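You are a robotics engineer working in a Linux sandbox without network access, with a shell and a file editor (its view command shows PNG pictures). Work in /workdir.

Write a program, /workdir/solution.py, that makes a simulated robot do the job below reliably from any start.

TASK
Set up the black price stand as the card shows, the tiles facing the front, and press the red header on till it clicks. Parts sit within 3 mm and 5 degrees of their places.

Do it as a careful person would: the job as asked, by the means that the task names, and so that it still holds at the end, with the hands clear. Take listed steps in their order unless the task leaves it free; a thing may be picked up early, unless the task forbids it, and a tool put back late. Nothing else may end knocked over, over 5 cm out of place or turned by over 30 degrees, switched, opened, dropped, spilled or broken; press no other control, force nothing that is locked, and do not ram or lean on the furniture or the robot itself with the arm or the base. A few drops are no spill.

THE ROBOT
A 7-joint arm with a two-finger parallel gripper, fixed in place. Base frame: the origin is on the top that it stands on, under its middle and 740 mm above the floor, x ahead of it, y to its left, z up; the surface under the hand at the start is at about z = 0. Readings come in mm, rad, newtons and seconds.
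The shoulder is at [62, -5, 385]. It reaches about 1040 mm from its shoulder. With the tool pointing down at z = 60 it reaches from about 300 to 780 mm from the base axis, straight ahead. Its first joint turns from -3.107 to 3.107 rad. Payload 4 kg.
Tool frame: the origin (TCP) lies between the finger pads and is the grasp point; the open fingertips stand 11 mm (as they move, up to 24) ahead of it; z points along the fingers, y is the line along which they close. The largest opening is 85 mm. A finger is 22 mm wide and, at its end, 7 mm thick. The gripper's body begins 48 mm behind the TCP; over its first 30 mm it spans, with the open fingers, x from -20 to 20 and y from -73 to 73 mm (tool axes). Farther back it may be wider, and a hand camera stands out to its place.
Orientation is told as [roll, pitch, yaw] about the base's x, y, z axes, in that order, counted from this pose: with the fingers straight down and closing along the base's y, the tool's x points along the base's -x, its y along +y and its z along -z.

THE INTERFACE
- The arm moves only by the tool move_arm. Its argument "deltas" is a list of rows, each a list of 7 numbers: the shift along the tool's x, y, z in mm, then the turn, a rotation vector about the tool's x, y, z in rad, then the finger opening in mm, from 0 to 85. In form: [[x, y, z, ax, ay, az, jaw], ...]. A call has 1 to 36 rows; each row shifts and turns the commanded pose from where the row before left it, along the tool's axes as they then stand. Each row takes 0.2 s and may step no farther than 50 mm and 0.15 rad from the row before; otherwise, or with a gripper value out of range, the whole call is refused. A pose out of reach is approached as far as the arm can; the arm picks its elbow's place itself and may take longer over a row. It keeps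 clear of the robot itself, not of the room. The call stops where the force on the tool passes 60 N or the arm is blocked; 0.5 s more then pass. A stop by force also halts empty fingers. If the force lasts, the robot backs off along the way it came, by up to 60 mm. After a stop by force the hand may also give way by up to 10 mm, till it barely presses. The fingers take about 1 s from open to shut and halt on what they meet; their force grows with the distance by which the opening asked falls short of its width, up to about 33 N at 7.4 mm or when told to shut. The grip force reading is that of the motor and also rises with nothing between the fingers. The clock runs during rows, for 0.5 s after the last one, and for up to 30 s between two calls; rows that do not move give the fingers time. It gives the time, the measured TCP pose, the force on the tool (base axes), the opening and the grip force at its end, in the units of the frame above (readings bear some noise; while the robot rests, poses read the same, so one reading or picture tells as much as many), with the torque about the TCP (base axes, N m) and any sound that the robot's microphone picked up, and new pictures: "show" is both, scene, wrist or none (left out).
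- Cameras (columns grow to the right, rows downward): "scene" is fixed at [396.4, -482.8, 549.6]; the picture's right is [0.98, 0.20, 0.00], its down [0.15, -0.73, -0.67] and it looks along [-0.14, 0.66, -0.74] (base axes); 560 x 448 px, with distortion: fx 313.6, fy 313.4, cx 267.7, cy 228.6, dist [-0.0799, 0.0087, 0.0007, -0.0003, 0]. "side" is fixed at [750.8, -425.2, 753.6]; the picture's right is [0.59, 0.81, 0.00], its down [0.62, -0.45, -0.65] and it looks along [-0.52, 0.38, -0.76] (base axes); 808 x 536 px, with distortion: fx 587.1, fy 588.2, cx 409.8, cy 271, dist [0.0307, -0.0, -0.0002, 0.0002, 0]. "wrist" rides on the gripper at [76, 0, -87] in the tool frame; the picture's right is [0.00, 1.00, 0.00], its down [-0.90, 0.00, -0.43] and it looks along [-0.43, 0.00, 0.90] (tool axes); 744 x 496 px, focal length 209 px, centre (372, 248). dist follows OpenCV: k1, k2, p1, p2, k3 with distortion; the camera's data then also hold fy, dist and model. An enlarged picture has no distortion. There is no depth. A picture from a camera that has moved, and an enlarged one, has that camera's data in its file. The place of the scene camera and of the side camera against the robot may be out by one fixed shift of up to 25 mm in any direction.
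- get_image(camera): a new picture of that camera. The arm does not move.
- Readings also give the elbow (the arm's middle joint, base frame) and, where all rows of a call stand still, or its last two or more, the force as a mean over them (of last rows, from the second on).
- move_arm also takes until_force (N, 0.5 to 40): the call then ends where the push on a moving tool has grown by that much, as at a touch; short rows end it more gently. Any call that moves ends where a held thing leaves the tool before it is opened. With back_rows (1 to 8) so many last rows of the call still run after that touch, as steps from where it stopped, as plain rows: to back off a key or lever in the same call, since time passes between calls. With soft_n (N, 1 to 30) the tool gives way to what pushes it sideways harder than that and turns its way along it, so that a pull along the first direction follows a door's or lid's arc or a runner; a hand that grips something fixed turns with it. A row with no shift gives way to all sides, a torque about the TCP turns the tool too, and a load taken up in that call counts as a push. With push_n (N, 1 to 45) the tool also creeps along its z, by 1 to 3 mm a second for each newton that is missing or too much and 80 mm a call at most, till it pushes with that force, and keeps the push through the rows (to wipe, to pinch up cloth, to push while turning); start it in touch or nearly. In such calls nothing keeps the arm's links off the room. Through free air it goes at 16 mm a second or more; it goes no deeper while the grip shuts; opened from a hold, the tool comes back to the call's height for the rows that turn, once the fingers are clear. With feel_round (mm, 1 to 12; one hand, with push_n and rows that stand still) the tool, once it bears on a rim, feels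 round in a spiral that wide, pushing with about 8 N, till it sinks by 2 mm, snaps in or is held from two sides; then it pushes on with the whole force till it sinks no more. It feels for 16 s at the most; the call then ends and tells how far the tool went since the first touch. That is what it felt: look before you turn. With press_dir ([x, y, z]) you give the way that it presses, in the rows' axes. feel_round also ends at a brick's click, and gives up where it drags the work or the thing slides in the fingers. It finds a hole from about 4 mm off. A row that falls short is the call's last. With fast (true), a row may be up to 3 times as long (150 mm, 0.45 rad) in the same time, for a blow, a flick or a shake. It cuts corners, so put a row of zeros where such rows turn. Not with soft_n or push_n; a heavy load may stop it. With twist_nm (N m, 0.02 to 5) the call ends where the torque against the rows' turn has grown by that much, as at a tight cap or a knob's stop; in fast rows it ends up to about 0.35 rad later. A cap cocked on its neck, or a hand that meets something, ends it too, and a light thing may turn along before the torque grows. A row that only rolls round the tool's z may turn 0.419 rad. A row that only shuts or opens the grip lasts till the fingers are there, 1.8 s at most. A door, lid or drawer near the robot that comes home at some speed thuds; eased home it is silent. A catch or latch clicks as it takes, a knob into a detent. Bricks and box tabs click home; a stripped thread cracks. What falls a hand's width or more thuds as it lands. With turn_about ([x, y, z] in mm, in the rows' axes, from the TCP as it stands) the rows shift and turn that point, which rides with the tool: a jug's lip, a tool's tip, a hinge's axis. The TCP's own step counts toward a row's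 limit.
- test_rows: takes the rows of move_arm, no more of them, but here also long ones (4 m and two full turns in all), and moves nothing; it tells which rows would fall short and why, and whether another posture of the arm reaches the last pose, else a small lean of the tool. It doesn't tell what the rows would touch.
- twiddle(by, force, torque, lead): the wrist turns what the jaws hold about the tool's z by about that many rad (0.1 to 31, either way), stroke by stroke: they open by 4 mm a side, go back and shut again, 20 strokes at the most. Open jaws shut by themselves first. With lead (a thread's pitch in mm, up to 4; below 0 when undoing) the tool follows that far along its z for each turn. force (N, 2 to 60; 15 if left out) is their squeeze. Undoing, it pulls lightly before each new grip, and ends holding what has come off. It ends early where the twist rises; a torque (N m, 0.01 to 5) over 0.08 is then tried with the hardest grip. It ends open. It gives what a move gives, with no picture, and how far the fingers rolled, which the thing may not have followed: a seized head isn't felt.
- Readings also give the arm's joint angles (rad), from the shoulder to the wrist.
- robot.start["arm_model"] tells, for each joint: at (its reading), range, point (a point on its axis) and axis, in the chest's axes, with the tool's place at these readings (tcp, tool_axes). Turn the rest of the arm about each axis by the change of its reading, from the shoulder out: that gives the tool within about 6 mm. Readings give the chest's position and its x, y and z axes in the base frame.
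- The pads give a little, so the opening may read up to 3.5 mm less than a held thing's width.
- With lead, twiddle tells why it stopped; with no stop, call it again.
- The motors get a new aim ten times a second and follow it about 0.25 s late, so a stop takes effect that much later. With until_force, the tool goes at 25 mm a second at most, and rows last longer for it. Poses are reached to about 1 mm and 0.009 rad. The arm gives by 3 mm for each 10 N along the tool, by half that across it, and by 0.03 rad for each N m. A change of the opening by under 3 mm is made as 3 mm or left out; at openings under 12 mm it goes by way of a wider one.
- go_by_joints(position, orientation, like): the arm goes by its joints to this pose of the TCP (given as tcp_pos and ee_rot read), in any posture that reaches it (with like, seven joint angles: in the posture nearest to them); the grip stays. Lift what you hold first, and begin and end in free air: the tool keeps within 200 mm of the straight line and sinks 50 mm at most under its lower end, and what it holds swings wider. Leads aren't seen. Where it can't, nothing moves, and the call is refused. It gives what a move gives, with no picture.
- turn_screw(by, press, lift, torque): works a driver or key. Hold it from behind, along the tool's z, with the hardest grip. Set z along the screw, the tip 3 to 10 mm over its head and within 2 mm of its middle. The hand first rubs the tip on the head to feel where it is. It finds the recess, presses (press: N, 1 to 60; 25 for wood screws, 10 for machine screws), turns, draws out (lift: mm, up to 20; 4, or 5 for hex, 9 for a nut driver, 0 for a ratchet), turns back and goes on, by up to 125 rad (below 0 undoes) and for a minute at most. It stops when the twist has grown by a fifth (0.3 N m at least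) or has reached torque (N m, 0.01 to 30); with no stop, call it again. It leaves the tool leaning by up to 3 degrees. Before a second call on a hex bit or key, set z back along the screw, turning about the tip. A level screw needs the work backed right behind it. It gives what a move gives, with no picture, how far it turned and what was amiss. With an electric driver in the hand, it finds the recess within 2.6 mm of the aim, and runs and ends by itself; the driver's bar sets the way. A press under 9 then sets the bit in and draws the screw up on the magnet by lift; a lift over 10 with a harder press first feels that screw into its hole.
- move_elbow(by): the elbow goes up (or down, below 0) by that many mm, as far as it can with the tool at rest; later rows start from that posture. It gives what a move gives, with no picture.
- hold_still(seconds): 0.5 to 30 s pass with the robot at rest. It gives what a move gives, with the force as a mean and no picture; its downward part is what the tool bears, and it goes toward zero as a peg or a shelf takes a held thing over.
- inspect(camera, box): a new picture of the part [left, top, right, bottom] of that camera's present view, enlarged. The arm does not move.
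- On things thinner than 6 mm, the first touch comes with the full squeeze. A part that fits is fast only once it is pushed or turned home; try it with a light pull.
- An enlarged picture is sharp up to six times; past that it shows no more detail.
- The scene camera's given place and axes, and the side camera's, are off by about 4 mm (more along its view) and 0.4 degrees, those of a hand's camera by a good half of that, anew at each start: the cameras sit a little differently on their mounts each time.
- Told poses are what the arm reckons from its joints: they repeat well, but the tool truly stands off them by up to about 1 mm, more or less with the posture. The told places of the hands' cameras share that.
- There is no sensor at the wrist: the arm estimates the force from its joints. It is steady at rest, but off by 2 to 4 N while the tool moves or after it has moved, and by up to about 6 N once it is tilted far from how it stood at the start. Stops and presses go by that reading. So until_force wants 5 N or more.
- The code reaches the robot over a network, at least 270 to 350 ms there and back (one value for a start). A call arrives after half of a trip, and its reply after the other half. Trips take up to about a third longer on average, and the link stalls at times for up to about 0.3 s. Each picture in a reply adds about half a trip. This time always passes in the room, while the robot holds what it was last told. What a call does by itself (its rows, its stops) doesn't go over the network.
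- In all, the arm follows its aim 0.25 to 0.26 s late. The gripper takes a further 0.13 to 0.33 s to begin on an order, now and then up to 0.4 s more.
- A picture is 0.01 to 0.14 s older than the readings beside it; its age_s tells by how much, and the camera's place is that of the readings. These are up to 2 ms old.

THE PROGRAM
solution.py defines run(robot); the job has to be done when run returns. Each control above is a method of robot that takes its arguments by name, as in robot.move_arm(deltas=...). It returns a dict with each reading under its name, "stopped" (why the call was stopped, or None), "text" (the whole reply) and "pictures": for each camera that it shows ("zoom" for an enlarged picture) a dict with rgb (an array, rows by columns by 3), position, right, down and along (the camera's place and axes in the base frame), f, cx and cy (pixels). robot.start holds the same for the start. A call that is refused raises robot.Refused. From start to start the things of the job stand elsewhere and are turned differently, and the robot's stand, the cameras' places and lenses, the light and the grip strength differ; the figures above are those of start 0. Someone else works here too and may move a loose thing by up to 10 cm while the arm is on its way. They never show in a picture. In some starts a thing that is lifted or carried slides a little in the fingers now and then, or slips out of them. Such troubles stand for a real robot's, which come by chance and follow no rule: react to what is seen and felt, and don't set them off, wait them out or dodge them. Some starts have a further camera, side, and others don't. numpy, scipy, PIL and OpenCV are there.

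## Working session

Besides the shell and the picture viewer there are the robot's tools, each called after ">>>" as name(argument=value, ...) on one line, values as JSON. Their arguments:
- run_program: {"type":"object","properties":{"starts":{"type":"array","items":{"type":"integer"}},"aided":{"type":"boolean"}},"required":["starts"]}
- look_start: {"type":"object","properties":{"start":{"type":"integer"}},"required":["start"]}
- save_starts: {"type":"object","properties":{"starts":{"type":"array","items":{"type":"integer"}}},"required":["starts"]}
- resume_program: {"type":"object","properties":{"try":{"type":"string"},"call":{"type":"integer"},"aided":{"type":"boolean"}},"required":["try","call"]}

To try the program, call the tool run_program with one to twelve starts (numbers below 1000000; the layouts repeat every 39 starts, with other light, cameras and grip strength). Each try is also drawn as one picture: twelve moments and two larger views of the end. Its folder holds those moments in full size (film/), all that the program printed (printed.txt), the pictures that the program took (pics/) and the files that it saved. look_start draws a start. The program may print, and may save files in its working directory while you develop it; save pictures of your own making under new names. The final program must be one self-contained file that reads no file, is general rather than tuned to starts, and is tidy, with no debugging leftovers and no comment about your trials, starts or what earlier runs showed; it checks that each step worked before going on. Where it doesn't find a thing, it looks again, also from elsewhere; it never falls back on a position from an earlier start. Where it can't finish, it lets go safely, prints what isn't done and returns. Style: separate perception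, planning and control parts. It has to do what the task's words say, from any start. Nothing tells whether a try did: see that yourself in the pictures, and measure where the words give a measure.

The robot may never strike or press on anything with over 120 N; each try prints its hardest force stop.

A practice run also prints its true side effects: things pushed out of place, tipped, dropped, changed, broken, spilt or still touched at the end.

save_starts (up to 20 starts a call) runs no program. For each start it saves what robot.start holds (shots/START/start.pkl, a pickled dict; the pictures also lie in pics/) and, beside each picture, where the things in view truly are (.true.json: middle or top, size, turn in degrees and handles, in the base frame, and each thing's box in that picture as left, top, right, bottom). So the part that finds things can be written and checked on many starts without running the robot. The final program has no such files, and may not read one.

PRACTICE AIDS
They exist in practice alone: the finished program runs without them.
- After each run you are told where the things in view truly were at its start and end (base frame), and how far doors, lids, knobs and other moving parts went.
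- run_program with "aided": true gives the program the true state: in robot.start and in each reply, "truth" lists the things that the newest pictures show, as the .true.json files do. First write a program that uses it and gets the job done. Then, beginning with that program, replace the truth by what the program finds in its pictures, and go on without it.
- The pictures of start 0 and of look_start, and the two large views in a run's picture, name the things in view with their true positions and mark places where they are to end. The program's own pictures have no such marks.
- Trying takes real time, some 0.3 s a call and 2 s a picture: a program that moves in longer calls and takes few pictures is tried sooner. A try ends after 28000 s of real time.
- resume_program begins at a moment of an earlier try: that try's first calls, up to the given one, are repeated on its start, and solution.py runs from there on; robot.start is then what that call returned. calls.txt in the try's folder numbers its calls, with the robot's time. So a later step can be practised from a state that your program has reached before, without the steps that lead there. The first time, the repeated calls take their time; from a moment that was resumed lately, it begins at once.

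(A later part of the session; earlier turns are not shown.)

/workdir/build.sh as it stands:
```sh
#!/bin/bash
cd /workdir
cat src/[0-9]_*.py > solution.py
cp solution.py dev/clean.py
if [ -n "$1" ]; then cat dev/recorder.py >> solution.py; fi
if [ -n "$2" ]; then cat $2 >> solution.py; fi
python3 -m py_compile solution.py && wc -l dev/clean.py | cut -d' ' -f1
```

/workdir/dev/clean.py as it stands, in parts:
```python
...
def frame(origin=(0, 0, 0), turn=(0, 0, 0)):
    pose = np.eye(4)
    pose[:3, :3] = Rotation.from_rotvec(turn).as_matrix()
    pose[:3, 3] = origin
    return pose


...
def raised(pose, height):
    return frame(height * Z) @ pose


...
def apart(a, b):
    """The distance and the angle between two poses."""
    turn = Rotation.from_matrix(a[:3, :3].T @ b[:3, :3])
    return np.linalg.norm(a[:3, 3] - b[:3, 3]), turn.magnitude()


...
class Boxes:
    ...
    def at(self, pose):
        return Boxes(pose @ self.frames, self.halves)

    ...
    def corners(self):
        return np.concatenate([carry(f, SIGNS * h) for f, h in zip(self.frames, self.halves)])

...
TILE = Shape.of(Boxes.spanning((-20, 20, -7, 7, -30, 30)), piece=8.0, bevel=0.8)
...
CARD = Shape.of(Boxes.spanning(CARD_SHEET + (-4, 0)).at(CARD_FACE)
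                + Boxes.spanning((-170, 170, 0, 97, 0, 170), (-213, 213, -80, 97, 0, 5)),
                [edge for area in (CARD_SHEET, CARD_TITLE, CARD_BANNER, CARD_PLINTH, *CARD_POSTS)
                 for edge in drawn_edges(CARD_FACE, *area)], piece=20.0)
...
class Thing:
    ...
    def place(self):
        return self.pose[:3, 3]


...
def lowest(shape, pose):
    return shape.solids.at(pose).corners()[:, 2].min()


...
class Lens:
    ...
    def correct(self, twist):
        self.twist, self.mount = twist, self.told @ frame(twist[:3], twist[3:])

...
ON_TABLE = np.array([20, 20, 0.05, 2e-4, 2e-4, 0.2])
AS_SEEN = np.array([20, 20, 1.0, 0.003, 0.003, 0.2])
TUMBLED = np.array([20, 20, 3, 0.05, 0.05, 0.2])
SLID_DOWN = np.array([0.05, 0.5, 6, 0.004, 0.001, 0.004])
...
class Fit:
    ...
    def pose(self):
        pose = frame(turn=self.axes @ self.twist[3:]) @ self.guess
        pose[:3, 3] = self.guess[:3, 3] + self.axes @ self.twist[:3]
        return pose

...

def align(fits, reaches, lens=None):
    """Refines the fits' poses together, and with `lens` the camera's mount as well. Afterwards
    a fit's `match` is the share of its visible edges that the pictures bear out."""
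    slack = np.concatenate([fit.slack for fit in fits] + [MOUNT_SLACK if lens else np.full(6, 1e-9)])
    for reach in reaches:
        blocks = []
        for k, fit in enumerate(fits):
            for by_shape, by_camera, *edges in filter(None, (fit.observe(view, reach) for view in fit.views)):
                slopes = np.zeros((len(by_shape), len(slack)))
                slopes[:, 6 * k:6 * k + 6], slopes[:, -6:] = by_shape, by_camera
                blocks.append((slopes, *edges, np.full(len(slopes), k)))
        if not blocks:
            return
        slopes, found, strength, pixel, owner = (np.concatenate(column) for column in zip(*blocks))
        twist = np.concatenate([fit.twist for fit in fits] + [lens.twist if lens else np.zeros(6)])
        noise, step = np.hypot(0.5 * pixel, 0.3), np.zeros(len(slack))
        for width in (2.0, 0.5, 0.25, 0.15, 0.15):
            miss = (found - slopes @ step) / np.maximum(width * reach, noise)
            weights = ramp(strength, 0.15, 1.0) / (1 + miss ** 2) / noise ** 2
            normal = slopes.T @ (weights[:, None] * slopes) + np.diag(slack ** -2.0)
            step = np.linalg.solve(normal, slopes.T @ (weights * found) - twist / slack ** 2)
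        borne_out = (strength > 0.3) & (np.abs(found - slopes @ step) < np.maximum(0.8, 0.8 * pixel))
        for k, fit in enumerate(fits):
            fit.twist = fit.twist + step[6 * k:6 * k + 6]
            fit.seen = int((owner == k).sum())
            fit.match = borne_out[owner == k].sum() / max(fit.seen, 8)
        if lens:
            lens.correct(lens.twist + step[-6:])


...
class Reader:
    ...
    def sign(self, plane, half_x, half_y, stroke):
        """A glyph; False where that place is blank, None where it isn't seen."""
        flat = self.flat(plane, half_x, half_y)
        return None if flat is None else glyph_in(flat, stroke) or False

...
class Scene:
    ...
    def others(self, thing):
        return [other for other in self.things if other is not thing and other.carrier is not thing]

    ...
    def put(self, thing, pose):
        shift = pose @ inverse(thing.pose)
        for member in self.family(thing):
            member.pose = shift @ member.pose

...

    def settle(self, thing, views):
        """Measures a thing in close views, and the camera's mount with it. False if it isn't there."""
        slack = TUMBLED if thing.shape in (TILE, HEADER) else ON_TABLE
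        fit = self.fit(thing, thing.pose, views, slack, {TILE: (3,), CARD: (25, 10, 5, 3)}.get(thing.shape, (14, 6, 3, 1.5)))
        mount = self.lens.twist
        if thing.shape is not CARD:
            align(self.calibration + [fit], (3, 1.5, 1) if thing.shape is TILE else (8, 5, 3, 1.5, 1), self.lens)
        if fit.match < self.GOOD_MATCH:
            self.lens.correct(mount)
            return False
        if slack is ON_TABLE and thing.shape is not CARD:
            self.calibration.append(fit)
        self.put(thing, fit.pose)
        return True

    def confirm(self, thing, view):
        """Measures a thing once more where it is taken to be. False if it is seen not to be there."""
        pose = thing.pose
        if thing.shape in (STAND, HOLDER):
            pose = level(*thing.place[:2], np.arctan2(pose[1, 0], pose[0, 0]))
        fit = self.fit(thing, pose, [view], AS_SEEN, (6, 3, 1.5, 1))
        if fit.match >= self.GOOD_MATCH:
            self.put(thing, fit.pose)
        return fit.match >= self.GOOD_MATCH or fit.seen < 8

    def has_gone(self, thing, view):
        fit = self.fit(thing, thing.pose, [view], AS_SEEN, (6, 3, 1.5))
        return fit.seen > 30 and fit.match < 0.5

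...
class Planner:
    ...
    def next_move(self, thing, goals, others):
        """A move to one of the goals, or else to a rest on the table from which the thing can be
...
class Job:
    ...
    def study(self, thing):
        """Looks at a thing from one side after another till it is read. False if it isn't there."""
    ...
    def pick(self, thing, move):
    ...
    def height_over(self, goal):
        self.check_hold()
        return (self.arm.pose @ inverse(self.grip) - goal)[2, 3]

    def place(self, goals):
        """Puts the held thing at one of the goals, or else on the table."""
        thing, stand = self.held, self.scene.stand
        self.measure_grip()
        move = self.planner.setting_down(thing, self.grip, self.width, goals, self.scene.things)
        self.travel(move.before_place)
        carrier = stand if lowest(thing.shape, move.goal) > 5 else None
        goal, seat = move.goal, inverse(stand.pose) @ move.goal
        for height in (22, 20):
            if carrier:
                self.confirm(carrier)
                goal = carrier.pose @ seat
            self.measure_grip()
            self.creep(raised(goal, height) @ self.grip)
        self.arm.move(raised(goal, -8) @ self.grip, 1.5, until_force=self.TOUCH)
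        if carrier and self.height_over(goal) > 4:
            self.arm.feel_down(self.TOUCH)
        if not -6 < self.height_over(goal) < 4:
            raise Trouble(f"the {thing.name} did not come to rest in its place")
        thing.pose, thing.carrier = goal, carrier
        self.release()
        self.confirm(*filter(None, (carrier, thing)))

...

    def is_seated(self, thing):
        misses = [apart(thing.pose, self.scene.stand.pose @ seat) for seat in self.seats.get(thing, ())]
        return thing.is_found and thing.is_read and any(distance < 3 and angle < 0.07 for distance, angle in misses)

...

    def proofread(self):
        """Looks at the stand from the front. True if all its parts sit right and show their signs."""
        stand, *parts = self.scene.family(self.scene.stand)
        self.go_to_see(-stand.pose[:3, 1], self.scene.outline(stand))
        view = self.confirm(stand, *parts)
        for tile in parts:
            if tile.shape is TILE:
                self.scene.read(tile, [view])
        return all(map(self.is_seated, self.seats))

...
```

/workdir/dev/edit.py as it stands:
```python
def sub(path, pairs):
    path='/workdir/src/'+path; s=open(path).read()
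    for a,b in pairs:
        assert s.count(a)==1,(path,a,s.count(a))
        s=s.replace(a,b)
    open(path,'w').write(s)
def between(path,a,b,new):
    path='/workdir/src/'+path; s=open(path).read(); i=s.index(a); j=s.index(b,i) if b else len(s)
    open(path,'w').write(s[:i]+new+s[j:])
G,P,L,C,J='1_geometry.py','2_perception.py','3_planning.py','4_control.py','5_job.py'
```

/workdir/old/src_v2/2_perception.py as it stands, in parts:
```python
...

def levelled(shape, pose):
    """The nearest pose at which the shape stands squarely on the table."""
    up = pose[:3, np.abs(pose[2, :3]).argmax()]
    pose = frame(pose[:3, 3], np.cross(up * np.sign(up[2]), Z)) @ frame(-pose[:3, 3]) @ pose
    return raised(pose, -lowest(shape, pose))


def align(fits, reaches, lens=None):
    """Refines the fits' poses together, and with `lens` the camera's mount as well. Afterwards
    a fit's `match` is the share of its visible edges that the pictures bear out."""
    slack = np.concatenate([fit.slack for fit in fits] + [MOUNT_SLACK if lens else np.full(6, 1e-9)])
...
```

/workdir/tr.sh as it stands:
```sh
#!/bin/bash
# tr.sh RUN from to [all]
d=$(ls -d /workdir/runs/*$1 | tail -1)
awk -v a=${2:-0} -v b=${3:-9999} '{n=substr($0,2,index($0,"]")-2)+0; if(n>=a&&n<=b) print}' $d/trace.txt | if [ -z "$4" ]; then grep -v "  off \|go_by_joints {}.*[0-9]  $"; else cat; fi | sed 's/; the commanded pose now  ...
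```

```bash
cd /workdir && W=190 ./tr.sh 016_start1 0 420 | grep -v "move_arm\|confirm.*True\|hold_still" | cut -c1-210 | head -120; ./tr.sh 016_start4 0 30
```

```text
[  7] candidates card (663.9 -121.0 0.0 y-137.7 t0.0)
[  9] settle card True (661.5 -122.3 0.0 y-137.9 t0.0) m0.81/121 tw[-2.34 -1.38  0.03  0.    0.   -0.25] err[0.7 -2.9 -133.0 y0.1 tilt0] lens [0. 0. 0.] [0. 0. 0.]
[  9] read card True (661.5 -122.3 0.0 y-137.9 t0.0)
[  9] candidates tile holder (665.5 209.9 0.0 y25.9 t0.0) (235.5 -192.7 0.0 y37.4 t0.0) (666.2 208.9 -0.0 y48.0 t0.0)
[ 13] settle tile holder True (665.3 209.5 0.0 y26.0 t0.0) m0.99/364 tw[-0.21 -0.37  0.    0.   -0.    0.09] err[0.9 0.1 0.0 y-0.0 tilt0] lens [-0.05 -0.04  1.05] [ 0.03  0.05 -0.07]
[ 13] read tile holder True (665.3 209.5 0.0 y26.0 t0.0)
[ 13] candidates tile holder (236.0 -192.7 0.0 y37.4 t0.0)
[ 20] settle tile holder True (235.8 -191.5 0.0 y37.1 t0.0) m0.99/381 tw[-0.25  1.18  0.04 -0.    0.   -0.31] err[-0.1 -0.5 0.0 y0.1 tilt0] lens [0.23 0.48 1.38] [0.06 0.01 0.22]
[ 20] read tile holder True (235.8 -191.5 0.0 y37.1 t0.0)
[ 20] candidates header (533.0 -14.7 18.0 y31.9 t0.0) (564.8 5.1 18.0 y31.9 t0.0)
[ 24] settle header True (533.3 -13.9 19.2 y32.0 t0.1) m1.00/134 tw[ 0.28  0.78  1.22 -0.14  0.03  0.12] err[-0.3 0.1 1.2 y0.0 tilt0] lens [-0.25  0.2   1.18] [0.04 0.1  0.11]
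[ 24] read header True (533.3 -13.9 19.2 y32.0 t0.1)
[ 24] candidates stand (432.6 46.9 0.0 y39.6 t0.0)
[ 28] settle stand True (433.5 47.5 -0.0 y40.0 t0.0) m0.97/316 tw[ 0.92  0.67 -0.01 -0.    0.    0.33] err[-0.1 0.7 -0.0 y-0.0 tilt0] lens [-0.92 -0.62  0.24] [-0.05  0.28 -0.14]
[ 28] read stand True (433.5 47.5 -0.0 y-140.0 t0.0)
[ 28] likeness [[0.98, -0.11, -0.18], [0.99, 0.99, 0.49], [0.99, 0.63, 0.61], [0.99, 0.99, 0.49]]
[ 28] move tile (240.3 -137.9 39.0 y-142.9 t0.0) -> (415.9 32.8 43.0 y-140.0 t0.0) cost 3.2 w14 lean 15/15 grip [-5.56  0.   20.75]
[ 37] in_hand tile moved [ 0.   -0.08  0.34] 0.0 wide: m1.00/26 tw[-0.96  0.05  1.01  0.05  0.6  -0.07] err[-2.0 -0.5 2.2 y-0.4 tilt0]
[ 41] LET FALL carry (289.6 -90.9 155.6 y38.1 t165.0)
[ 41] RECOVER the tile slipped out of the fingers
[ 49] tumbled tile (287.6 -115.5 19.0 y-42.4 t69.8)err[-0.7 0.1 -0.0 y-0.4 tilt111] (287.9 -115.4 10.9 y140.1 t84.1)err[-0.5 0.4 -8.1 y2.1 tilt111]
[ 53] settle tile True (288.2 -115.6 19.0 y-42.1 t69.5) m0.97/78 tw[ 0.64 -0.17 -0.   -0.06  0.4   0.3 ] err[-0.1 0.4 -0.0 y-0.1 tilt111] lens [-0.67 -0.61  0.35] [-0.06  0.23 -0.1 ]
[ 53]    evidence [-0.5  -0.01 -0.5  -1.  ]
[ 53] read tile True (288.2 -115.6 19.0 y-42.1 t110.5)
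[ 53] move tile (288.2 -115.6 19.0 y-42.1 t110.5) -> (400.0 -280.0 7.0 y180.0 t90.0) cost 4.9 w40 lean 21/0 grip [  0.   -24.64   0.  ]
[ 62] in_hand tile moved [0.6  1.1  0.41] 0.1 wide: m1.00/30 tw[-0.01 -0.02  0.62  0.01 -1.05 -0.05] err[0.2 -0.1 0.2 y0.2 tilt111]
[ 64] in_hand tile moved [-0.59 -0.3   0.  ] 0.0 wide: m0.93/30 tw[-0.94 -0.01  0.28  0.02  1.61 -0.02] err[-0.3 -0.8 1.0 y-0.3 tilt91]
[ 66] in_hand tile moved [-0.64 -0.87  0.  ] 0.1 wide: m0.97/30 tw[-0.55  0.03  0.97  0.03 -1.13 -0.05] err[0.5 -0.8 0.7 y0.3 tilt91]
[ 71] move tile (400.8 -280.5 8.2 y-179.8 t90.0) -> (415.9 32.8 43.0 y-140.0 t0.0) cost 12.5 w40 lean 30/60 grip [  0.   -21.34  27.32]
[ 80] in_hand tile moved [ 0.13  0.08 -0.02] 0.0 wide: m1.00/22 tw[ 0.1   0.06  0.38  0.    4.23 -0.09] err[-0.1 -0.4 1.1 y-0.1 tilt90]
[ 84] in_hand tile moved [ 0.05 -0.01  0.18] 0.1 wide: m1.00/22 tw[ 0.33  0.07 -0.05 -0.05  2.46 -0.01] err[0.3 -1.8 0.7 y0.7 tilt0]
[ 87] in_hand tile moved [-0.18  0.    0.03] 0.0 wide: m1.00/22 tw[-1.43  0.18 -0.45  0.16  6.36 -0.02] err[0.0 -1.6 0.4 y0.1 tilt0]
[ 92] move tile (232.6 -244.9 39.8 y-142.4 t0.2) -> (451.1 62.4 42.7 y-140.1 t0.3) cost 1.5 w14 lean 0/0 grip [-0.    0.   21.48]
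[102] in_hand tile moved [0.01 0.   0.28] 0.1 wide: m1.00/27 tw[-0.87  0.06  1.32 -0.02  0.78 -0.04] err[-1.2 -0.0 2.2 y0.3 tilt0]
[106] LET FALL carry (422.3 21.6 156.1 y39.6 t179.4)
[106] RECOVER the tile slipped out of the fingers
[114] tumbled tile (417.7 11.9 57.6 y39.6 t0.5)err[-0.5 0.5 -0.4 y0.6 tilt0] (421.9 6.2 60.0 y-141.1 t164.5)err[-0.2 7.6 2.0 y-0.1 tilt0] (418.4 27.1 72.3 y126.7 t89.2)err[-10.6 -10.8 14.3 y
[118] settle tile True (417.4 12.2 58.3 y40.5 t0.3) m1.00/71 tw[-0.26  0.28  0.76  0.58  0.64  0.96] err[-0.4 0.1 0.3 y1.5 tilt0] lens [-0.84 -0.49  0.35] [-0.03  0.27 -0.13]
[118]    evidence [-1.05  0.   -0.5   0.46]
[118] read tile True (417.4 12.2 58.3 y-139.5 t0.3)
[118] move tile (417.4 12.2 58.3 y-139.5 t0.3) -> (400.0 -280.0 30.0 y0.0 t0.0) cost 6.2 w40 lean 15/15 grip [ 0.    6.38 38.8 ]
[127] in_hand tile moved [0.28 0.   1.99] 1.3 wide: m1.00/30 tw[-0.   -0.06 -0.9  -0.12 -1.21 -0.05] err[0.3 -1.4 3.6 y0.3 tilt0]
[129] in_hand tile moved [ 0.08 -0.01 -0.65] 0.1 wide: m1.00/30 tw[ 0.19  0.01 -0.69 -0.09 -0.11 -0.03] err[0.3 -0.6 2.3 y0.3 tilt1]
[131] in_hand tile moved [ 0.1  -0.01 -0.55] 0.1 wide: m1.00/30 tw[ 0.19  0.02 -0.69 -0.14 -0.03 -0.  ] err[0.4 -0.4 2.1 y0.2 tilt1]
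[136] move tile (400.1 -280.8 30.7 y0.4 t0.1) -> (451.1 62.4 42.7 y-140.1 t0.3) cost 0.5 w14 lean 0/0 grip [-0.    0.   21.48]
[145] in_hand tile moved [ 0.01 -0.53  0.48] 0.1 wide: m1.00/27 tw[-0.62  0.02  0.91  0.01  0.72 -0.02] err[-0.2 -0.3 2.4 y0.5 tilt0]
[150] in_hand tile moved [0.   0.08 1.17] 0.1 wide: m1.00/28 tw[ 0.43 -0.01 -0.52 -0.04 -0.07  0.05] err[-0.6 -0.6 3.1 y-0.3 tilt0]
[153] in_hand tile moved [-0.01  0.09 -0.5 ] 0.0 wide: m1.00/28 tw[-0.08  0.01  0.34  0.02  0.5  -0.02] err[-0.8 -0.9 2.1 y-0.2 tilt0]
[158] move tile (650.4 157.8 39.0 y-154.0 t0.0) -> (486.0 91.8 43.5 y-139.9 t0.2) cost 0.5 w14 lean 0/0 grip [-0.    0.   21.48]
[167] in_hand tile moved [ 0.   -0.09 -0.79] 0.1 wide: m1.00/28 tw[-0.84  0.03  0.42 -0.08 -0.96 -0.01] err[-2.0 -0.2 2.4 y0.2 tilt0]
[171] LET FALL carry (637.6 153.5 156.5 y27.5 t179.9)
[171] RECOVER the tile slipped out of the fingers
[179] tumbled tile (662.2 163.9 36.0 y26.7 t74.2)err[-0.6 -0.7 -0.0 y0.7 tilt74] (664.7 158.8 34.4 y82.7 t73.8)err[-0.6 5.0 -1.6 y56.7 tilt74] (664.2 151.2 47.4 y-63.5 t105.1)err[3.1 11.6 11
[183] settle tile True (661.9 163.3 36.1 y25.9 t75.6) m0.99/68 tw[-0.31 -0.59  0.13 -0.78  1.19 -0.19] err[-0.0 -0.3 0.1 y-0.1 tilt74] lens [-0.94 -0.53  0.32] [-0.04  0.28 -0.12]
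[183]    evidence [0 0 0 0]
[183] read tile False (661.9 163.3 36.1 y25.9 t75.6)
[185] settle tile True (662.2 163.6 37.2 y26.6 t74.9) m0.95/110 tw[ 0.29  0.29  1.11  0.59 -0.54 -0.33] err[-0.4 -0.5 1.2 y0.6 tilt74] lens [-0.3  -0.43  0.7 ] [-0.04  0.15 -0.01]
[185]    evidence [-0.53  0.    0.    0.48]
[185] read tile True (662.2 163.6 37.2 y-153.4 t74.9)
[185] move tile (662.2 163.6 37.2 y-153.4 t74.9) -> (400.0 -280.0 30.0 y-135.0 t0.0) cost 8.3 w14 lean 15/60 grip [18.6   0.   10.74]
[194] in_hand tile moved [-0.24  0.22 -0.07] 0.1 wide: m1.00/21 tw[-1.11  0.02  0.83 -0.02 -0.04 -0.04] err[-1.3 0.4 1.5 y0.9 tilt74]
[195] RECOVER go_by_joints was refused: it found no way there; nothing moved
[197] in_hand tile moved [-0.46  0.03 -1.7 ] 0.2 wide: m1.00/21 tw[-1.41  0.01  1.1  -0.02 -0.18 -0.02] err[-0.6 0.2 0.7 y-0.2 tilt68]
[200] in_hand tile moved [0.05 0.   0.  ] 0.0 wide: m1.00/21 tw[ 0.54  0.01 -0.22 -0.03 -0.01 -0.03] err[0.6 -0.2 -0.0 y38.7 tilt89]
[202] in_hand tile moved [0.03 0.09 0.01] 0.0 wide: m1.00/20 tw[ 0.93  0.04 -0.37 -0.01  0.07 -0.08] err[0.8 -0.4 -0.3 y-7.6 tilt89]
[207] move tile (401.1 -281.5 20.4 y-50.2 t90.1) -> (400.0 -280.0 30.0 y-135.0 t0.0) cost 8.4 w14 lean 30/60 grip [14.27  0.   23.24]
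[218] in_hand tile moved [-0.45  0.23  0.  ] 0.0 wide: m1.00/14 tw[ 0.61 -0.01  0.75 -0.    5.3  -0.01] err[-0.4 -0.0 1.0 y50.8 tilt90]
[220] in_hand tile moved [-0.02  0.24 -3.32] 0.1 wide: m1.00/16 tw[-0.83  0.   -0.33  0.06 -1.02 -0.  ] err[2.2 0.5 -2.2 y0.1 tilt4]
[222] in_hand tile moved [-3.61 -0.3   1.75] 3.1 wide: m1.00/16 tw[-3.61  0.02 -1.66  0.   -3.09  0.  ] err[-1.1 0.2 -0.5 y0.2 tilt4]
[227] move tile (400.0 -279.9 30.2 y-134.8 t0.0) -> (486.0 91.8 43.5 y-139.9 t0.2) cost 0.5 w14 lean 0/0 grip [-0.    0.   21.48]
[237] in_hand tile moved [-0.    0.2  -0.03] 0.1 wide: m1.00/23 tw[-0.62 -0.    0.72 -0.02  0.76  0.01] err[0.1 -0.4 1.4 y0.1 tilt0]
[241] in_hand tile moved [ 0.   -0.21 -0.4 ] 0.0 wide: m1.00/25 tw[ 0.07  0.   -0.29 -0.02 -0.73  0.03] err[0.2 0.2 1.7 y-0.1 tilt0]
[244] in_hand tile moved [0.   0.07 0.1 ] 0.0 wide: m1.00/15 tw[ 0.26 -0.01 -0.43 -0.01 -0.44  0.03] err[0.1 -0.0 1.4 y-0.1 tilt0]
[249] move tile (680.4 262.1 39.3 y-153.9 t0.2) -> (380.1 3.2 42.9 y-140.2 t0.1) cost 1.0 w14 lean 0/0 grip [-0.    0.   26.48]
[258] in_hand tile moved [-0.    0.18 -0.34] 0.0 wide: m1.00/24 tw[ 0.21  0.01 -0.16 -0.01  0.39  0.  ] err[-0.2 -0.7 0.5 y0.1 tilt0]
[262] LET FALL carry (653.3 238.4 161.6 y27.2 t179.7)
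[262] RECOVER the tile slipped out of the fingers
[270] tumbled tile (655.8 240.0 48.3 y-152.2 t179.8)err[0.1 -0.1 0.3 y-0.2 tilt0] (647.5 235.7 57.9 y52.3 t90.8)err[9.5 -0.2 9.9 y24.3 tilt0] (665.4 243.4 57.9 y-38.1 t88.2)err[-9.9 1.4 9.9 
[274] settle tile True (656.1 239.4 48.1 y-150.7 t177.8) m0.94/63 tw[ 0.25 -0.63 -0.15 -1.58 -1.66  1.52] err[0.2 0.6 0.1 y1.3 tilt0] lens [-0.97 -0.6   0.28] [-0.05  0.28 -0.12]
[274]    evidence [-0.5   0.46 -1.08  0.  ]
[274] read tile True (656.1 239.4 48.1 y-150.7 t2.2)
[274] move tile (656.1 239.4 48.1 y-150.7 t2.2) -> (380.1 3.2 42.9 y-140.2 t0.1) cost 1.0 w14 lean 2/0 grip [-0.    0.   26.48]
[283] in_hand tile moved [-0.   -0.71 -0.09] 0.1 wide: m1.00/28 tw[ 0.52 -0.   -1.03  0.02 -0.5  -0.09] err[0.0 -1.2 0.8 y-0.2 tilt2]
[286] in_hand tile moved [-0.01 -0.03 -0.09] 0.0 wide: m1.00/28 tw[ 0.95  0.03 -1.13  0.02 -1.68 -0.07] err[0.5 -0.0 1.1 y0.0 tilt1]
[289] in_hand tile moved [-0.01  0.28  0.01] 0.1 wide: m1.00/22 tw[ 2.08 -0.07 -1.78 -0.03  0.97 -0.07] err[-0.3 -0.8 0.8 y0.1 tilt1]
[296]    evidence [ 0.49  0.    0.   -0.54]
[296] read tile True (485.3 93.8 44.1 y-139.7 t0.3)
[296]    evidence [ 0.48  0.    0.   -0.49]
[296] read tile True (379.9 4.2 44.2 y-141.6 t0.2)
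[296]    evidence [ 0.49  0.    0.   -0.55]
[296] read tile True (450.1 64.4 45.2 y-140.3 t0.2)
[296]    evidence [0.47 0.   0.   0.07]
[296] read tile True (415.4 34.5 44.3 y-141.9 t0.2)
[296] move tile (450.1 64.4 45.2 y-140.3 t0.2) -> (450.6 62.0 42.9 y-139.8 t0.3) cost 0.5 w14 lean 0/0 grip [-0.    0.   26.48]
[305] in_hand tile moved [ 0.   -0.24  1.38] 0.1 wide: m1.00/27 tw[-1.44  0.03  2.76 -0.04  0.47 -0.05] err[-2.2 -0.4 4.0 y0.2 tilt0]
[308] in_hand tile moved [ 0.    0.09 -1.82] 0.1 wide: m1.00/27 tw[-0.46  0.03  0.15 -0.03 -0.89 -0.09] err[-2.1 -0.3 1.8 y0.3 tilt0]
[311] in_hand tile moved [-0.   -0.02  1.9 ] 0.1 wide: m1.00/20 tw[-0.28  0.02 -0.06  0.   -0.87 -0.07] err[-1.9 -0.5 3.9 y-0.1 tilt0]
[318]    evidence [ 0.49  0.    0.   -0.55]
[318] read tile True (485.4 94.0 44.1 y-139.5 t0.2)
[318]    evidence [ 0.44  0.    0.   -0.51]
[318] read tile True (380.2 5.8 45.1 y-141.0 t0.1)
[318]    evidence [ 0.48  0.    0.   -0.51]
[318] read tile True (450.3 64.3 44.9 y-140.5 t0.3)
[318]    evidence [0.48 0.   0.   0.06]
[318] read tile True (415.4 35.7 45.3 y-141.4 t0.1)
[318] move tile (415.4 35.7 45.3 y-141.4 t0.1) -> (415.7 32.4 42.6 y-139.9 t0.2) cost 0.5 w14 lean 0/0 grip [-0.    0.   26.48]
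[327] in_hand tile moved [0.   0.06 0.24] 0.3 wide: m1.00/28 tw[-0.85  0.02  0.5  -0.19 -1.05 -0.05] err[-1.9 -0.6 2.9 y0.0 tilt0]
[330] in_hand tile moved [0.   0.   1.59] 0.2 wide: m0.96/28 tw[-0.9  -0.    1.36 -0.12 -0.06 -0.03] err[-1.6 -0.5 4.0 y0.1 tilt0]
[333] in_hand tile moved [ 0.   -0.02 -0.04] 0.1 wide: m1.00/18 tw[-0.46  0.02  0.29  0.02 -0.38 -0.1 ] err[-2.4 -1.0 4.4 y-0.2 tilt1]
[336] RECOVER the tile did not come to rest in its place
[340] in_hand tile moved [-0.   -0.14 -1.83] 0.0 wide: m1.00/27 tw[-0.72 -0.04 -4.15 -0.01  2.55 -0.02] err[-2.4 -0.6 2.7 y0.4 tilt1]
[343] in_hand tile moved [ 0.01 -0.08  1.64] 0.1 wide: m1.00/28 tw[-1.27  0.03  1.36  0.03 -0.21 -0.09] err[-2.0 -0.3 3.9 y0.5 tilt1]
[346] in_hand tile moved [ 0.    0.13 -0.19] 0.1 wide: m1.00/22 tw[-0.33  0.04  0.55 -0.04  0.44 -0.07] err[-2.2 -0.7 4.1 y0.2 tilt0]
[352] move tile (450.0 64.8 45.4 y-140.6 t0.4) -> (450.6 62.5 43.3 y-140.0 t0.1) cost 0.5 w14 lean 0/0 grip [-0.    0.   26.48]
[361] in_hand tile moved [ 0.01 -0.08  0.17] 0.2 wide: m1.00/27 tw[-1.    0.04  1.78 -0.1   0.49 -0.05] err[-1.8 -0.5 3.0 y0.3 tilt1]
[363] in_hand tile moved [ 0.   -0.01 -0.15] 0.1 wide: m1.00/28 tw[-0.49 -0.03  1.18 -0.13 -0.92  0.03] err[-1.7 -0.6 2.6 y0.4 tilt1]
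[366] in_hand tile moved [ 0.11 -0.04  3.18] 2.5 wide: m0.96/23 tw[-0.11  0.03 -4.04  0.01 -2.49 -0.08] err[-0.9 -0.8 5.8 y0.5 tilt0]
[369] RECOVER the tile did not come to rest in its place
[373] in_hand tile moved [-0.01  0.03 -4.02] 0.1 wide: m1.00/27 tw[-0.76 -0.01  0.78  0.04  2.38 -0.01] err[-1.7 -0.7 2.4 y0.4 tilt2]
[376] in_hand tile moved [-0.   -0.07  0.01] 0.2 wide: m1.00/27 tw[-0.94 -0.01  1.05  0.03  2.35 -0.03] err[-1.4 -0.7 2.3 y0.5 tilt2]
[  1]     move_arm {} [299.2 309.7 400.8] F [ 0.7  1.6 -1.4] w 85.1  
[  7] candidates card (706.3 -38.9 0.0 y-131.0 t0.0)
[  9] settle card False (706.3 -38.9 0.0 y-131.0 t0.0) m0.60/122 tw[-5.01  0.37  0.03  0.    0.   -0.1 ] err[-3.2 -1.0 -133.0 y0.0 tilt0] lens [0. 0. 0.] [0. 0. 0.]
[  9] RECOVER the card was not found
[ 11]     move_arm {} [627.8  28.7 400.1] F [-0.6  0.2  0.9] w 85.1  
[ 17] candidates card (693.3 -58.2 -0.0 y-131.2 t0.0)
[ 19] settle card False (693.3 -58.2 -0.0 y-131.2 t0.0) m0.52/126 tw[ 6.4  19.02  0.03  0.    0.    0.11] err[19.9 1.8 -133.0 y-0.2 tilt0] lens [0. 0. 0.] [0. 0. 0.]
[ 19] RECOVER the card was not found
[ 21]     move_arm {} [668.3 -36.4 400. ] F [ 1.8  0.  -1.4] w 85.1  
[ 27] candidates card (706.7 -37.1 -0.0 y-131.2 t0.0)
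[ 30] settle card False (706.7 -37.1 -0.0 y-131.2 t0.0) m0.52/126 tw[-6.25  0.01  0.03  0.    0.    0.02] err[-4.8 -1.9 -133.0 y-0.2 tilt0] lens [0. 0. 0.] [0. 0. 0.]
[ 30] RECOVER the card was not found
```

```bash
cd /workdir && grep "settle stand" runs/013_start1/trace.txt | cut -c1-250; grep "in_hand tile" runs/013_start1/trace.txt | cut -c1-220 | head -4;  ./tr.sh 016_start1 189 200 all; ./tr.sh 016_start1 292 296;  ./tr.sh 016_start1 330 337 all
```

```text
[ 24] settle stand True (433.2 47.9 0.1 y39.7 t0.0) m0.98 [(192, 192), (115, 120)] tw[ 0.51  0.83  0.13 -0.    0.    0.01] err[-0.1 0.2 0.1 y-0.3 tilt0] lens [ 0.45 -0.72  0.66] [-0.04 -0.02  0.04]
[142] settle stand True (433.4 47.9 -0.1 y-140.3 t0.2) m0.94 [(231, 231), (151, 175)] tw[-0.37  0.33 -0.07  0.   -0.   -0.08] err[-0.4 0.4 -0.1 y-0.3 tilt0] lens [ 0.63 -0.55  0.64] [-0.01 -0.05  0.03]
[144] settle stand True (433.4 48.0 -0.2 y-140.3 t0.2) m0.94 [(348, 350), (213, 245)] tw[-0.02  0.03 -0.06  0.   -0.01 -0.01] err[-0.4 0.3 -0.2 y-0.3 tilt0] lens [ 0.79 -0.46  0.61] [ 0.01 -0.07  0.02]
[146] settle stand True (433.4 48.0 -0.2 y-140.3 t0.2) m0.92 [(455, 467), (278, 327)] tw[-0.06  0.05  0.03  0.   -0.01  0.02] err[-0.4 0.2 -0.2 y-0.3 tilt0] lens [ 0.91 -0.44  0.63] [ 0.01 -0.08  0.01]
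[148] settle stand True (433.4 48.0 -0.2 y-140.3 t0.2) m0.93 [(572, 586), (345, 400)] tw[ 0.06 -0.05  0.03  0.   -0.01 -0.01] err[-0.4 0.3 -0.2 y-0.3 tilt0] lens [ 0.99 -0.41  0.67] [ 0.02 -0.09  0.01]
[150] settle stand True (433.5 47.9 -0.2 y-140.3 t0.2) m0.93 [(688, 703), (419, 481)] tw[ 0.04 -0.08 -0.01  0.   -0.01  0.  ] err[-0.4 0.4 -0.2 y-0.3 tilt0] lens [ 1.03 -0.34  0.73] [ 0.03 -0.1   0.01]
[ 35] in_hand tile m1.00 [(2, 2), (20, 20)] tw[-0.62  0.38  1.01  0.05 -0.75  0.07] err[0.2 0.6 -0.5 y0.3 tilt0]
[ 38] in_hand tile m1.00 [(2, 2), (22, 22)] tw[ 0.95  0.16 -2.52  0.04 -1.19  0.05] err[-1.8 0.3 2.1 y-0.4 tilt1]
[ 41] in_hand tile m1.00 [(2, 2), (22, 22)] tw[-0.59  0.07  1.69  0.03  1.22 -0.01] err[-0.0 0.1 -0.1 y-0.4 tilt2]
[ 55] in_hand tile m1.00 [(2, 2), (22, 22)] tw[-0.61  0.35  6.12 -0.22 -0.34  0.07] err[-0.8 -0.1 -0.8 y-0.0 tilt1]
[189]     move_arm uf10.0} [675.3 169.5  87.9] F [-1.4 -2.6  0.2] w 29.9  
[189]         off [0.17 0.03 0.65] [-0.01 -0.12 -0.2 ]
[190] confirm tile True (663.2 164.5 37.6 y-153.5 t74.8) m1.00/22 tw[ 0.07  0.48  0.16  0.02 -0.05  0.05] err[-1.7 -0.8 1.6 y0.5 tilt74]
[191]     move_arm uf10.0} [667.6 166.9  57.6] F [-0.7 -0.4 -1. ] w 29.9  
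[191]         off [-0.59  0.12 -0.81] [-0.13  0.01 -0.23]
[192]     move_arm {} [667.9 166.9  58. ] F [-0.5 -0.6 -1.6] w 14.0  
[193]     move_arm uf15.0} [668.  166.6 153.1] F [-1.7 -1.7 -1.8] w 14.0  
[193]         off [-0.19 -0.18  0.12] [-0.06 -0.15 -0.23]
[194] in_hand tile moved [-0.24  0.22 -0.07] 0.1 wide: m1.00/21 tw[-1.11  0.02  0.83 -0.02 -0.04 -0.04] err[-1.3 0.4 1.5 y0.9 tilt74]
[195]     go_by_joints {} [688.1 170.5 319.1] F [-1.7 -2.7 -0.4] w 14.0  
[195]         off [-0.49  0.52 -0.19] [-0.2   0.    0.03]
[195] RECOVER go_by_joints was refused: it found no way there; nothing moved
[197] in_hand tile moved [-0.46  0.03 -1.7 ] 0.2 wide: m1.00/21 tw[-1.41  0.01  1.1  -0.02 -0.18 -0.02] err[-0.6 0.2 0.7 y-0.2 tilt68]
[198]     go_by_joints {} [ 408.7 -289.2  300.3] F [ 0.   0.7 -1.9] w 14.0  
[198]         off [0.02 0.06 0.3 ] [-0.02  0.16  0.13]
[199]     go_by_joints {} [ 408.6 -288.7  144.2] F [-0.8 -0.5 -0.1] w 14.0  
[199]         off [-0.08  0.56 -0.08] [ 0.05  0.09 -0.04]
[200] in_hand tile moved [0.05 0.   0.  ] 0.0 wide: m1.00/21 tw[ 0.54  0.01 -0.22 -0.03 -0.01 -0.03] err[0.6 -0.2 -0.0 y38.7 tilt89]
[292]     move_arm {} [380.2   2.6  69.6] F [-1.  -1.2 -0.2] w 29.7  
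[293]     move_arm uf10.0} [380.2   3.5 144.9] F [-1.7 -2.1 -1.9] w 29.7  
[294] confirm stand True (433.5 48.1 0.3 y-140.0 t0.1) m0.90/142 tw[ 1.38  0.65  0.29 -0.1  -0.04 -0.03] err[-0.4 0.1 0.3 y0.0 tilt0]
[294] confirm tile True (380.8 3.9 43.9 y-140.3 t0.1) m1.00/22 tw[ 0.17  0.07  0.6  -0.03 -0.02 -0.37] err[-1.1 -0.2 0.9 y-0.3 tilt0]
[296] confirm stand True (433.1 47.3 -0.2 y-139.8 t0.3) m0.80/226 tw[-0.39 -0.79 -0.21  0.25 -0.04  0.13] err[0.5 0.7 -0.2 y0.2 tilt0]
[296] confirm tile True (485.3 93.8 44.1 y-139.7 t0.3) m0.96/26 tw[-0.11  2.19  0.39  0.    0.02 -0.27] err[0.1 -2.4 1.1 y0.3 tilt0]
[296] confirm tile True (379.9 4.2 44.2 y-141.6 t0.2) m0.96/27 tw[-0.6   1.49  1.   -0.04  0.04 -1.34] err[-0.7 -1.0 1.2 y-1.6 tilt0]
[296] confirm tile True (450.1 64.4 45.2 y-140.3 t0.2) m1.00/32 tw[-1.46  1.67  1.24 -0.04  0.03 -0.63] err[-0.9 -2.5 2.2 y-0.3 tilt0]
[296] confirm tile True (415.4 34.5 44.3 y-141.9 t0.2) m0.96/27 tw[ 1.8   0.33  1.3  -0.04  0.06  0.88] err[-0.5 -1.6 1.3 y-0.9 tilt0]
[296]    evidence [ 0.49  0.    0.   -0.54]
[296] read tile True (485.3 93.8 44.1 y-139.7 t0.3)
[296]    evidence [ 0.48  0.    0.   -0.49]
[296] read tile True (379.9 4.2 44.2 y-141.6 t0.2)
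[296]    evidence [ 0.49  0.    0.   -0.55]
[296] read tile True (450.1 64.4 45.2 y-140.3 t0.2)
[296]    evidence [0.47 0.   0.   0.07]
[296] read tile True (415.4 34.5 44.3 y-141.9 t0.2)
[296] move tile (450.1 64.4 45.2 y-140.3 t0.2) -> (450.6 62.0 42.9 y-139.8 t0.3) cost 0.5 w14 lean 0/0 grip [-0.    0.   26.48]
[330] in_hand tile moved [0.   0.   1.59] 0.2 wide: m0.96/28 tw[-0.9  -0.    1.36 -0.12 -0.06 -0.03] err[-1.6 -0.5 4.0 y0.1 tilt0]
[331]     move_arm uf15.0} [414.8  32.6  89.2] F [-1.7 -1.4 -0.6] w 14.0  
[331]         off [ 0.26 -0.05 -0.36] [-0.11 -0.   -0.08]
[332] confirm stand True (433.9 47.5 -0.1 y-139.7 t0.7) m0.78/76 tw[ 0.82 -0.22 -0.05  0.6   0.34  0.27] err[-0.3 1.4 -0.1 y0.3 tilt0]
[333] in_hand tile moved [ 0.   -0.02 -0.04] 0.1 wide: m1.00/18 tw[-0.46  0.02  0.29  0.02 -0.38 -0.1 ] err[-2.4 -1.0 4.4 y-0.2 tilt1]
[334]     move_arm uf15.0} [415.9  31.6  87.9] F [-1.3 -1.  -0.7] w 14.0  
[334]         off [-0.07 -0.17  0.45] [ 0.07 -0.29 -0.25]
[335]     move_arm uf10.0} [416.3  33.2  84.4] F [-0.1  1.4  0.6] w 14.0 STOP stopped in row 7: touch 
[335]         off [ 0.33  1.43 24.95] [ 0.19 -0.26 -0.25]
[336]     move_arm {'push_n': 10.0, 'feel_round': 4, 'press_dir': [-0.009999833334166663, 0.0049997291698176925, 0.9999375010677004]} [415.8  34.6  72. ] F [-1.4 -0.6  0.9] w 14.0 STOP stopped in row 
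[336] RECOVER the tile did not come to rest in its place
[337]     move_arm uf20} [416.4  34.3 131.7] F [-2.  -2.  -0.9] w 14.0  
[337]         off [ 0.6 -0.3 -0.3] [-0.02  0.29  0.  ]
```

View /workdir/runs/016_start1/film.png

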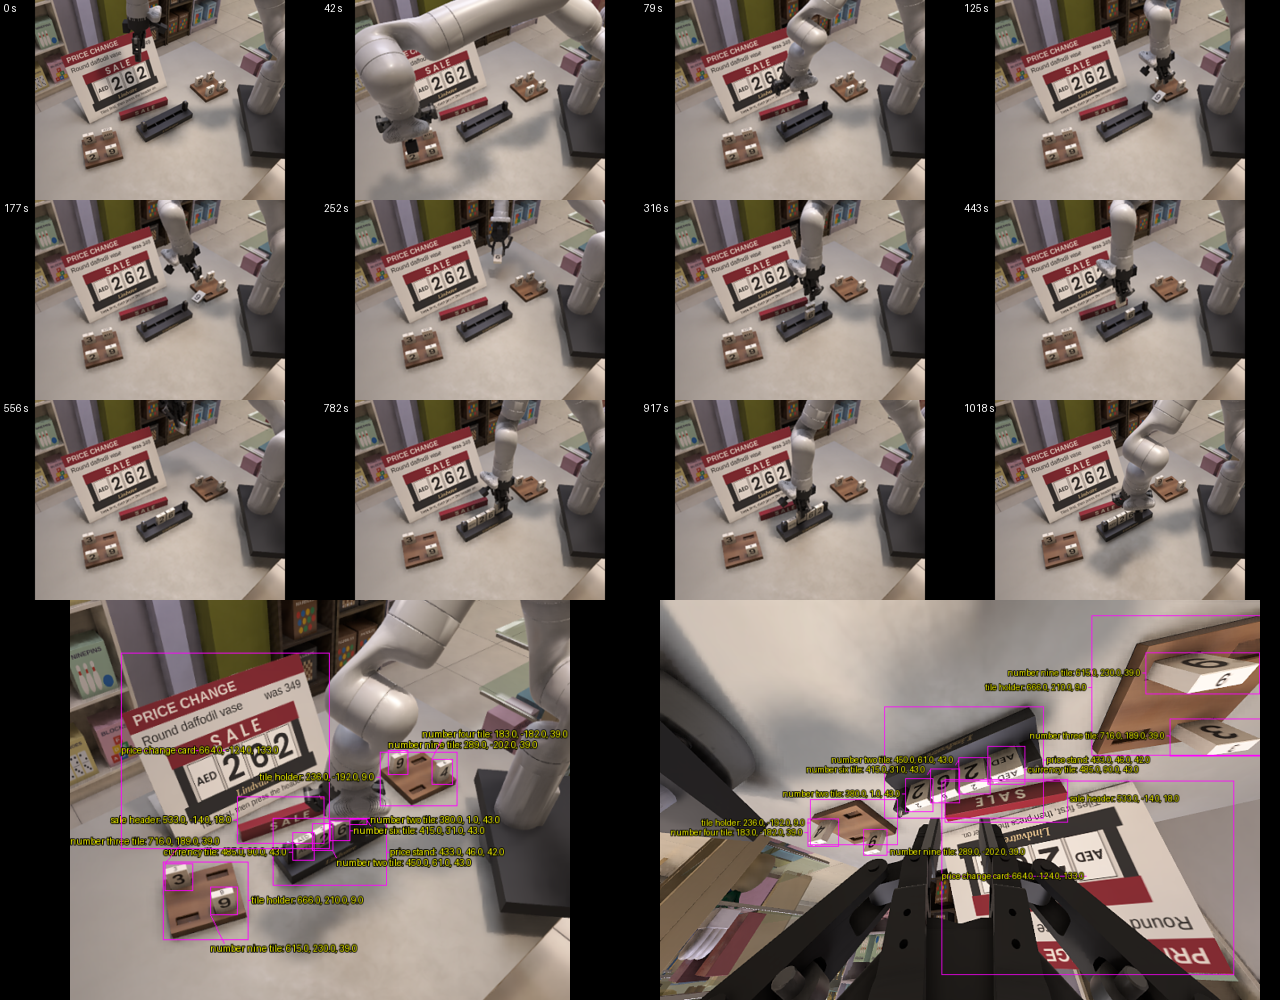

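```bash
cd /workdir/dev && python3 - <<'E'
from edit import *
sub(P,[('''def align(fits''','''def levelled(shape, pose):
    """The pose made square with the table if the shape nearly stands on it; else None."""
    up = pose[:3, np.abs(pose[2, :3]).argmax()]
    square = frame(pose[:3, 3], np.cross(up * np.sign(up[2]), Z)) @ frame(-pose[:3, 3]) @ pose
    square = raised(square, -lowest(shape, square))
    shifts = shape.solids.at(square).corners() - shape.solids.at(pose).corners()
    return square if np.abs(shifts).max() < 2.5 else None


def align(fits'''),
('''AS_SEEN = np.array([20, 20, 1.0, 0.003, 0.003, 0.2])
''','''AS_SEEN = np.array([20, 20, 0.5, 0.002, 0.002, 0.2])
IN_SEAT = np.array([2, 2, 0.05, 0.001, 0.001, 0.02])
'''),
])
between(P,'    def settle(self','    def has_gone','''    def settle(self, thing, views):
        """Measures a thing in close views; what stands on the table calibrates the camera's mount
        as well. False if it isn't there."""
        square, mount = levelled(thing.shape, thing.pose), self.lens.twist
        reaches = {TILE: (3, 1.5, 1), CARD: (25, 10, 5, 3, 1.5)}.get(thing.shape, (14, 6, 3, 1.5))
        calibrates = square is not None and thing.shape not in (TILE, CARD)
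        fit = self.fit(thing, square if calibrates else thing.pose, views, ON_TABLE if calibrates else TUMBLED, reaches)
        if calibrates:
            align(self.calibration + [fit], (8, 5, 3, 1.5, 1), self.lens)
        if fit.match < self.GOOD_MATCH:
            self.lens.correct(mount)
            return False
        self.calibration += [fit] * calibrates
        self.put(thing, fit.pose)
        return True

    def confirm(self, thing, view):
        """Measures a thing once more where it is taken to be. False if it is seen not to be there."""
        square = levelled(thing.shape, thing.pose)
        fit = self.fit(thing, thing.pose if square is None else square, [view],
                       IN_SEAT if thing.carrier else AS_SEEN, (6, 3, 1.5, 1))
        if fit.match >= self.GOOD_MATCH:
            self.put(thing, fit.pose)
        return fit.match >= self.GOOD_MATCH or fit.seen < 8

''')
between(J,'    def is_seated','    def proofread','''    def seat_of(self, thing):
        """The seat on the stand in which a thing sits the right way round, or None."""
        for seat in self.seats.get(thing, ()):
            distance, angle = apart(thing.pose, self.scene.stand.pose @ seat)
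            if thing.is_found and thing.is_read and distance < 3 and angle < 0.07:
                return seat
        return None

    def is_seated(self, thing):
        return self.seat_of(thing) is not None

    def deliver(self, thing):
        """Takes a thing one move nearer to its seat on the stand; one that can't be read where it
        lies goes to the open table first."""
        stand = self.scene.stand
        goals = [stand.pose @ seat for seat in self.seats[thing] if thing.is_read]
        if self.held is None and not self.is_seated(thing):
            move = self.planner.next_move(thing, goals, self.scene.others(thing))
            self.pick(thing, move)
            goals = [move.goal]
        if self.held:
            self.place(goals)
            thing.is_found = thing.is_read or self.study(thing)
        if self.is_seated(thing):
            thing.pose, thing.carrier = stand.pose @ self.seat_of(thing), stand
        return self.is_seated(thing)

''')
sub(J,[('self.height_over(goal) > 4','self.height_over(goal) > 6'),('-6 < self.height_over(goal) < 4','-6.5 < self.height_over(goal) < 6')])
E
cd .. && ./build.sh dev dev/x_drop.py
```

```text
1738
```

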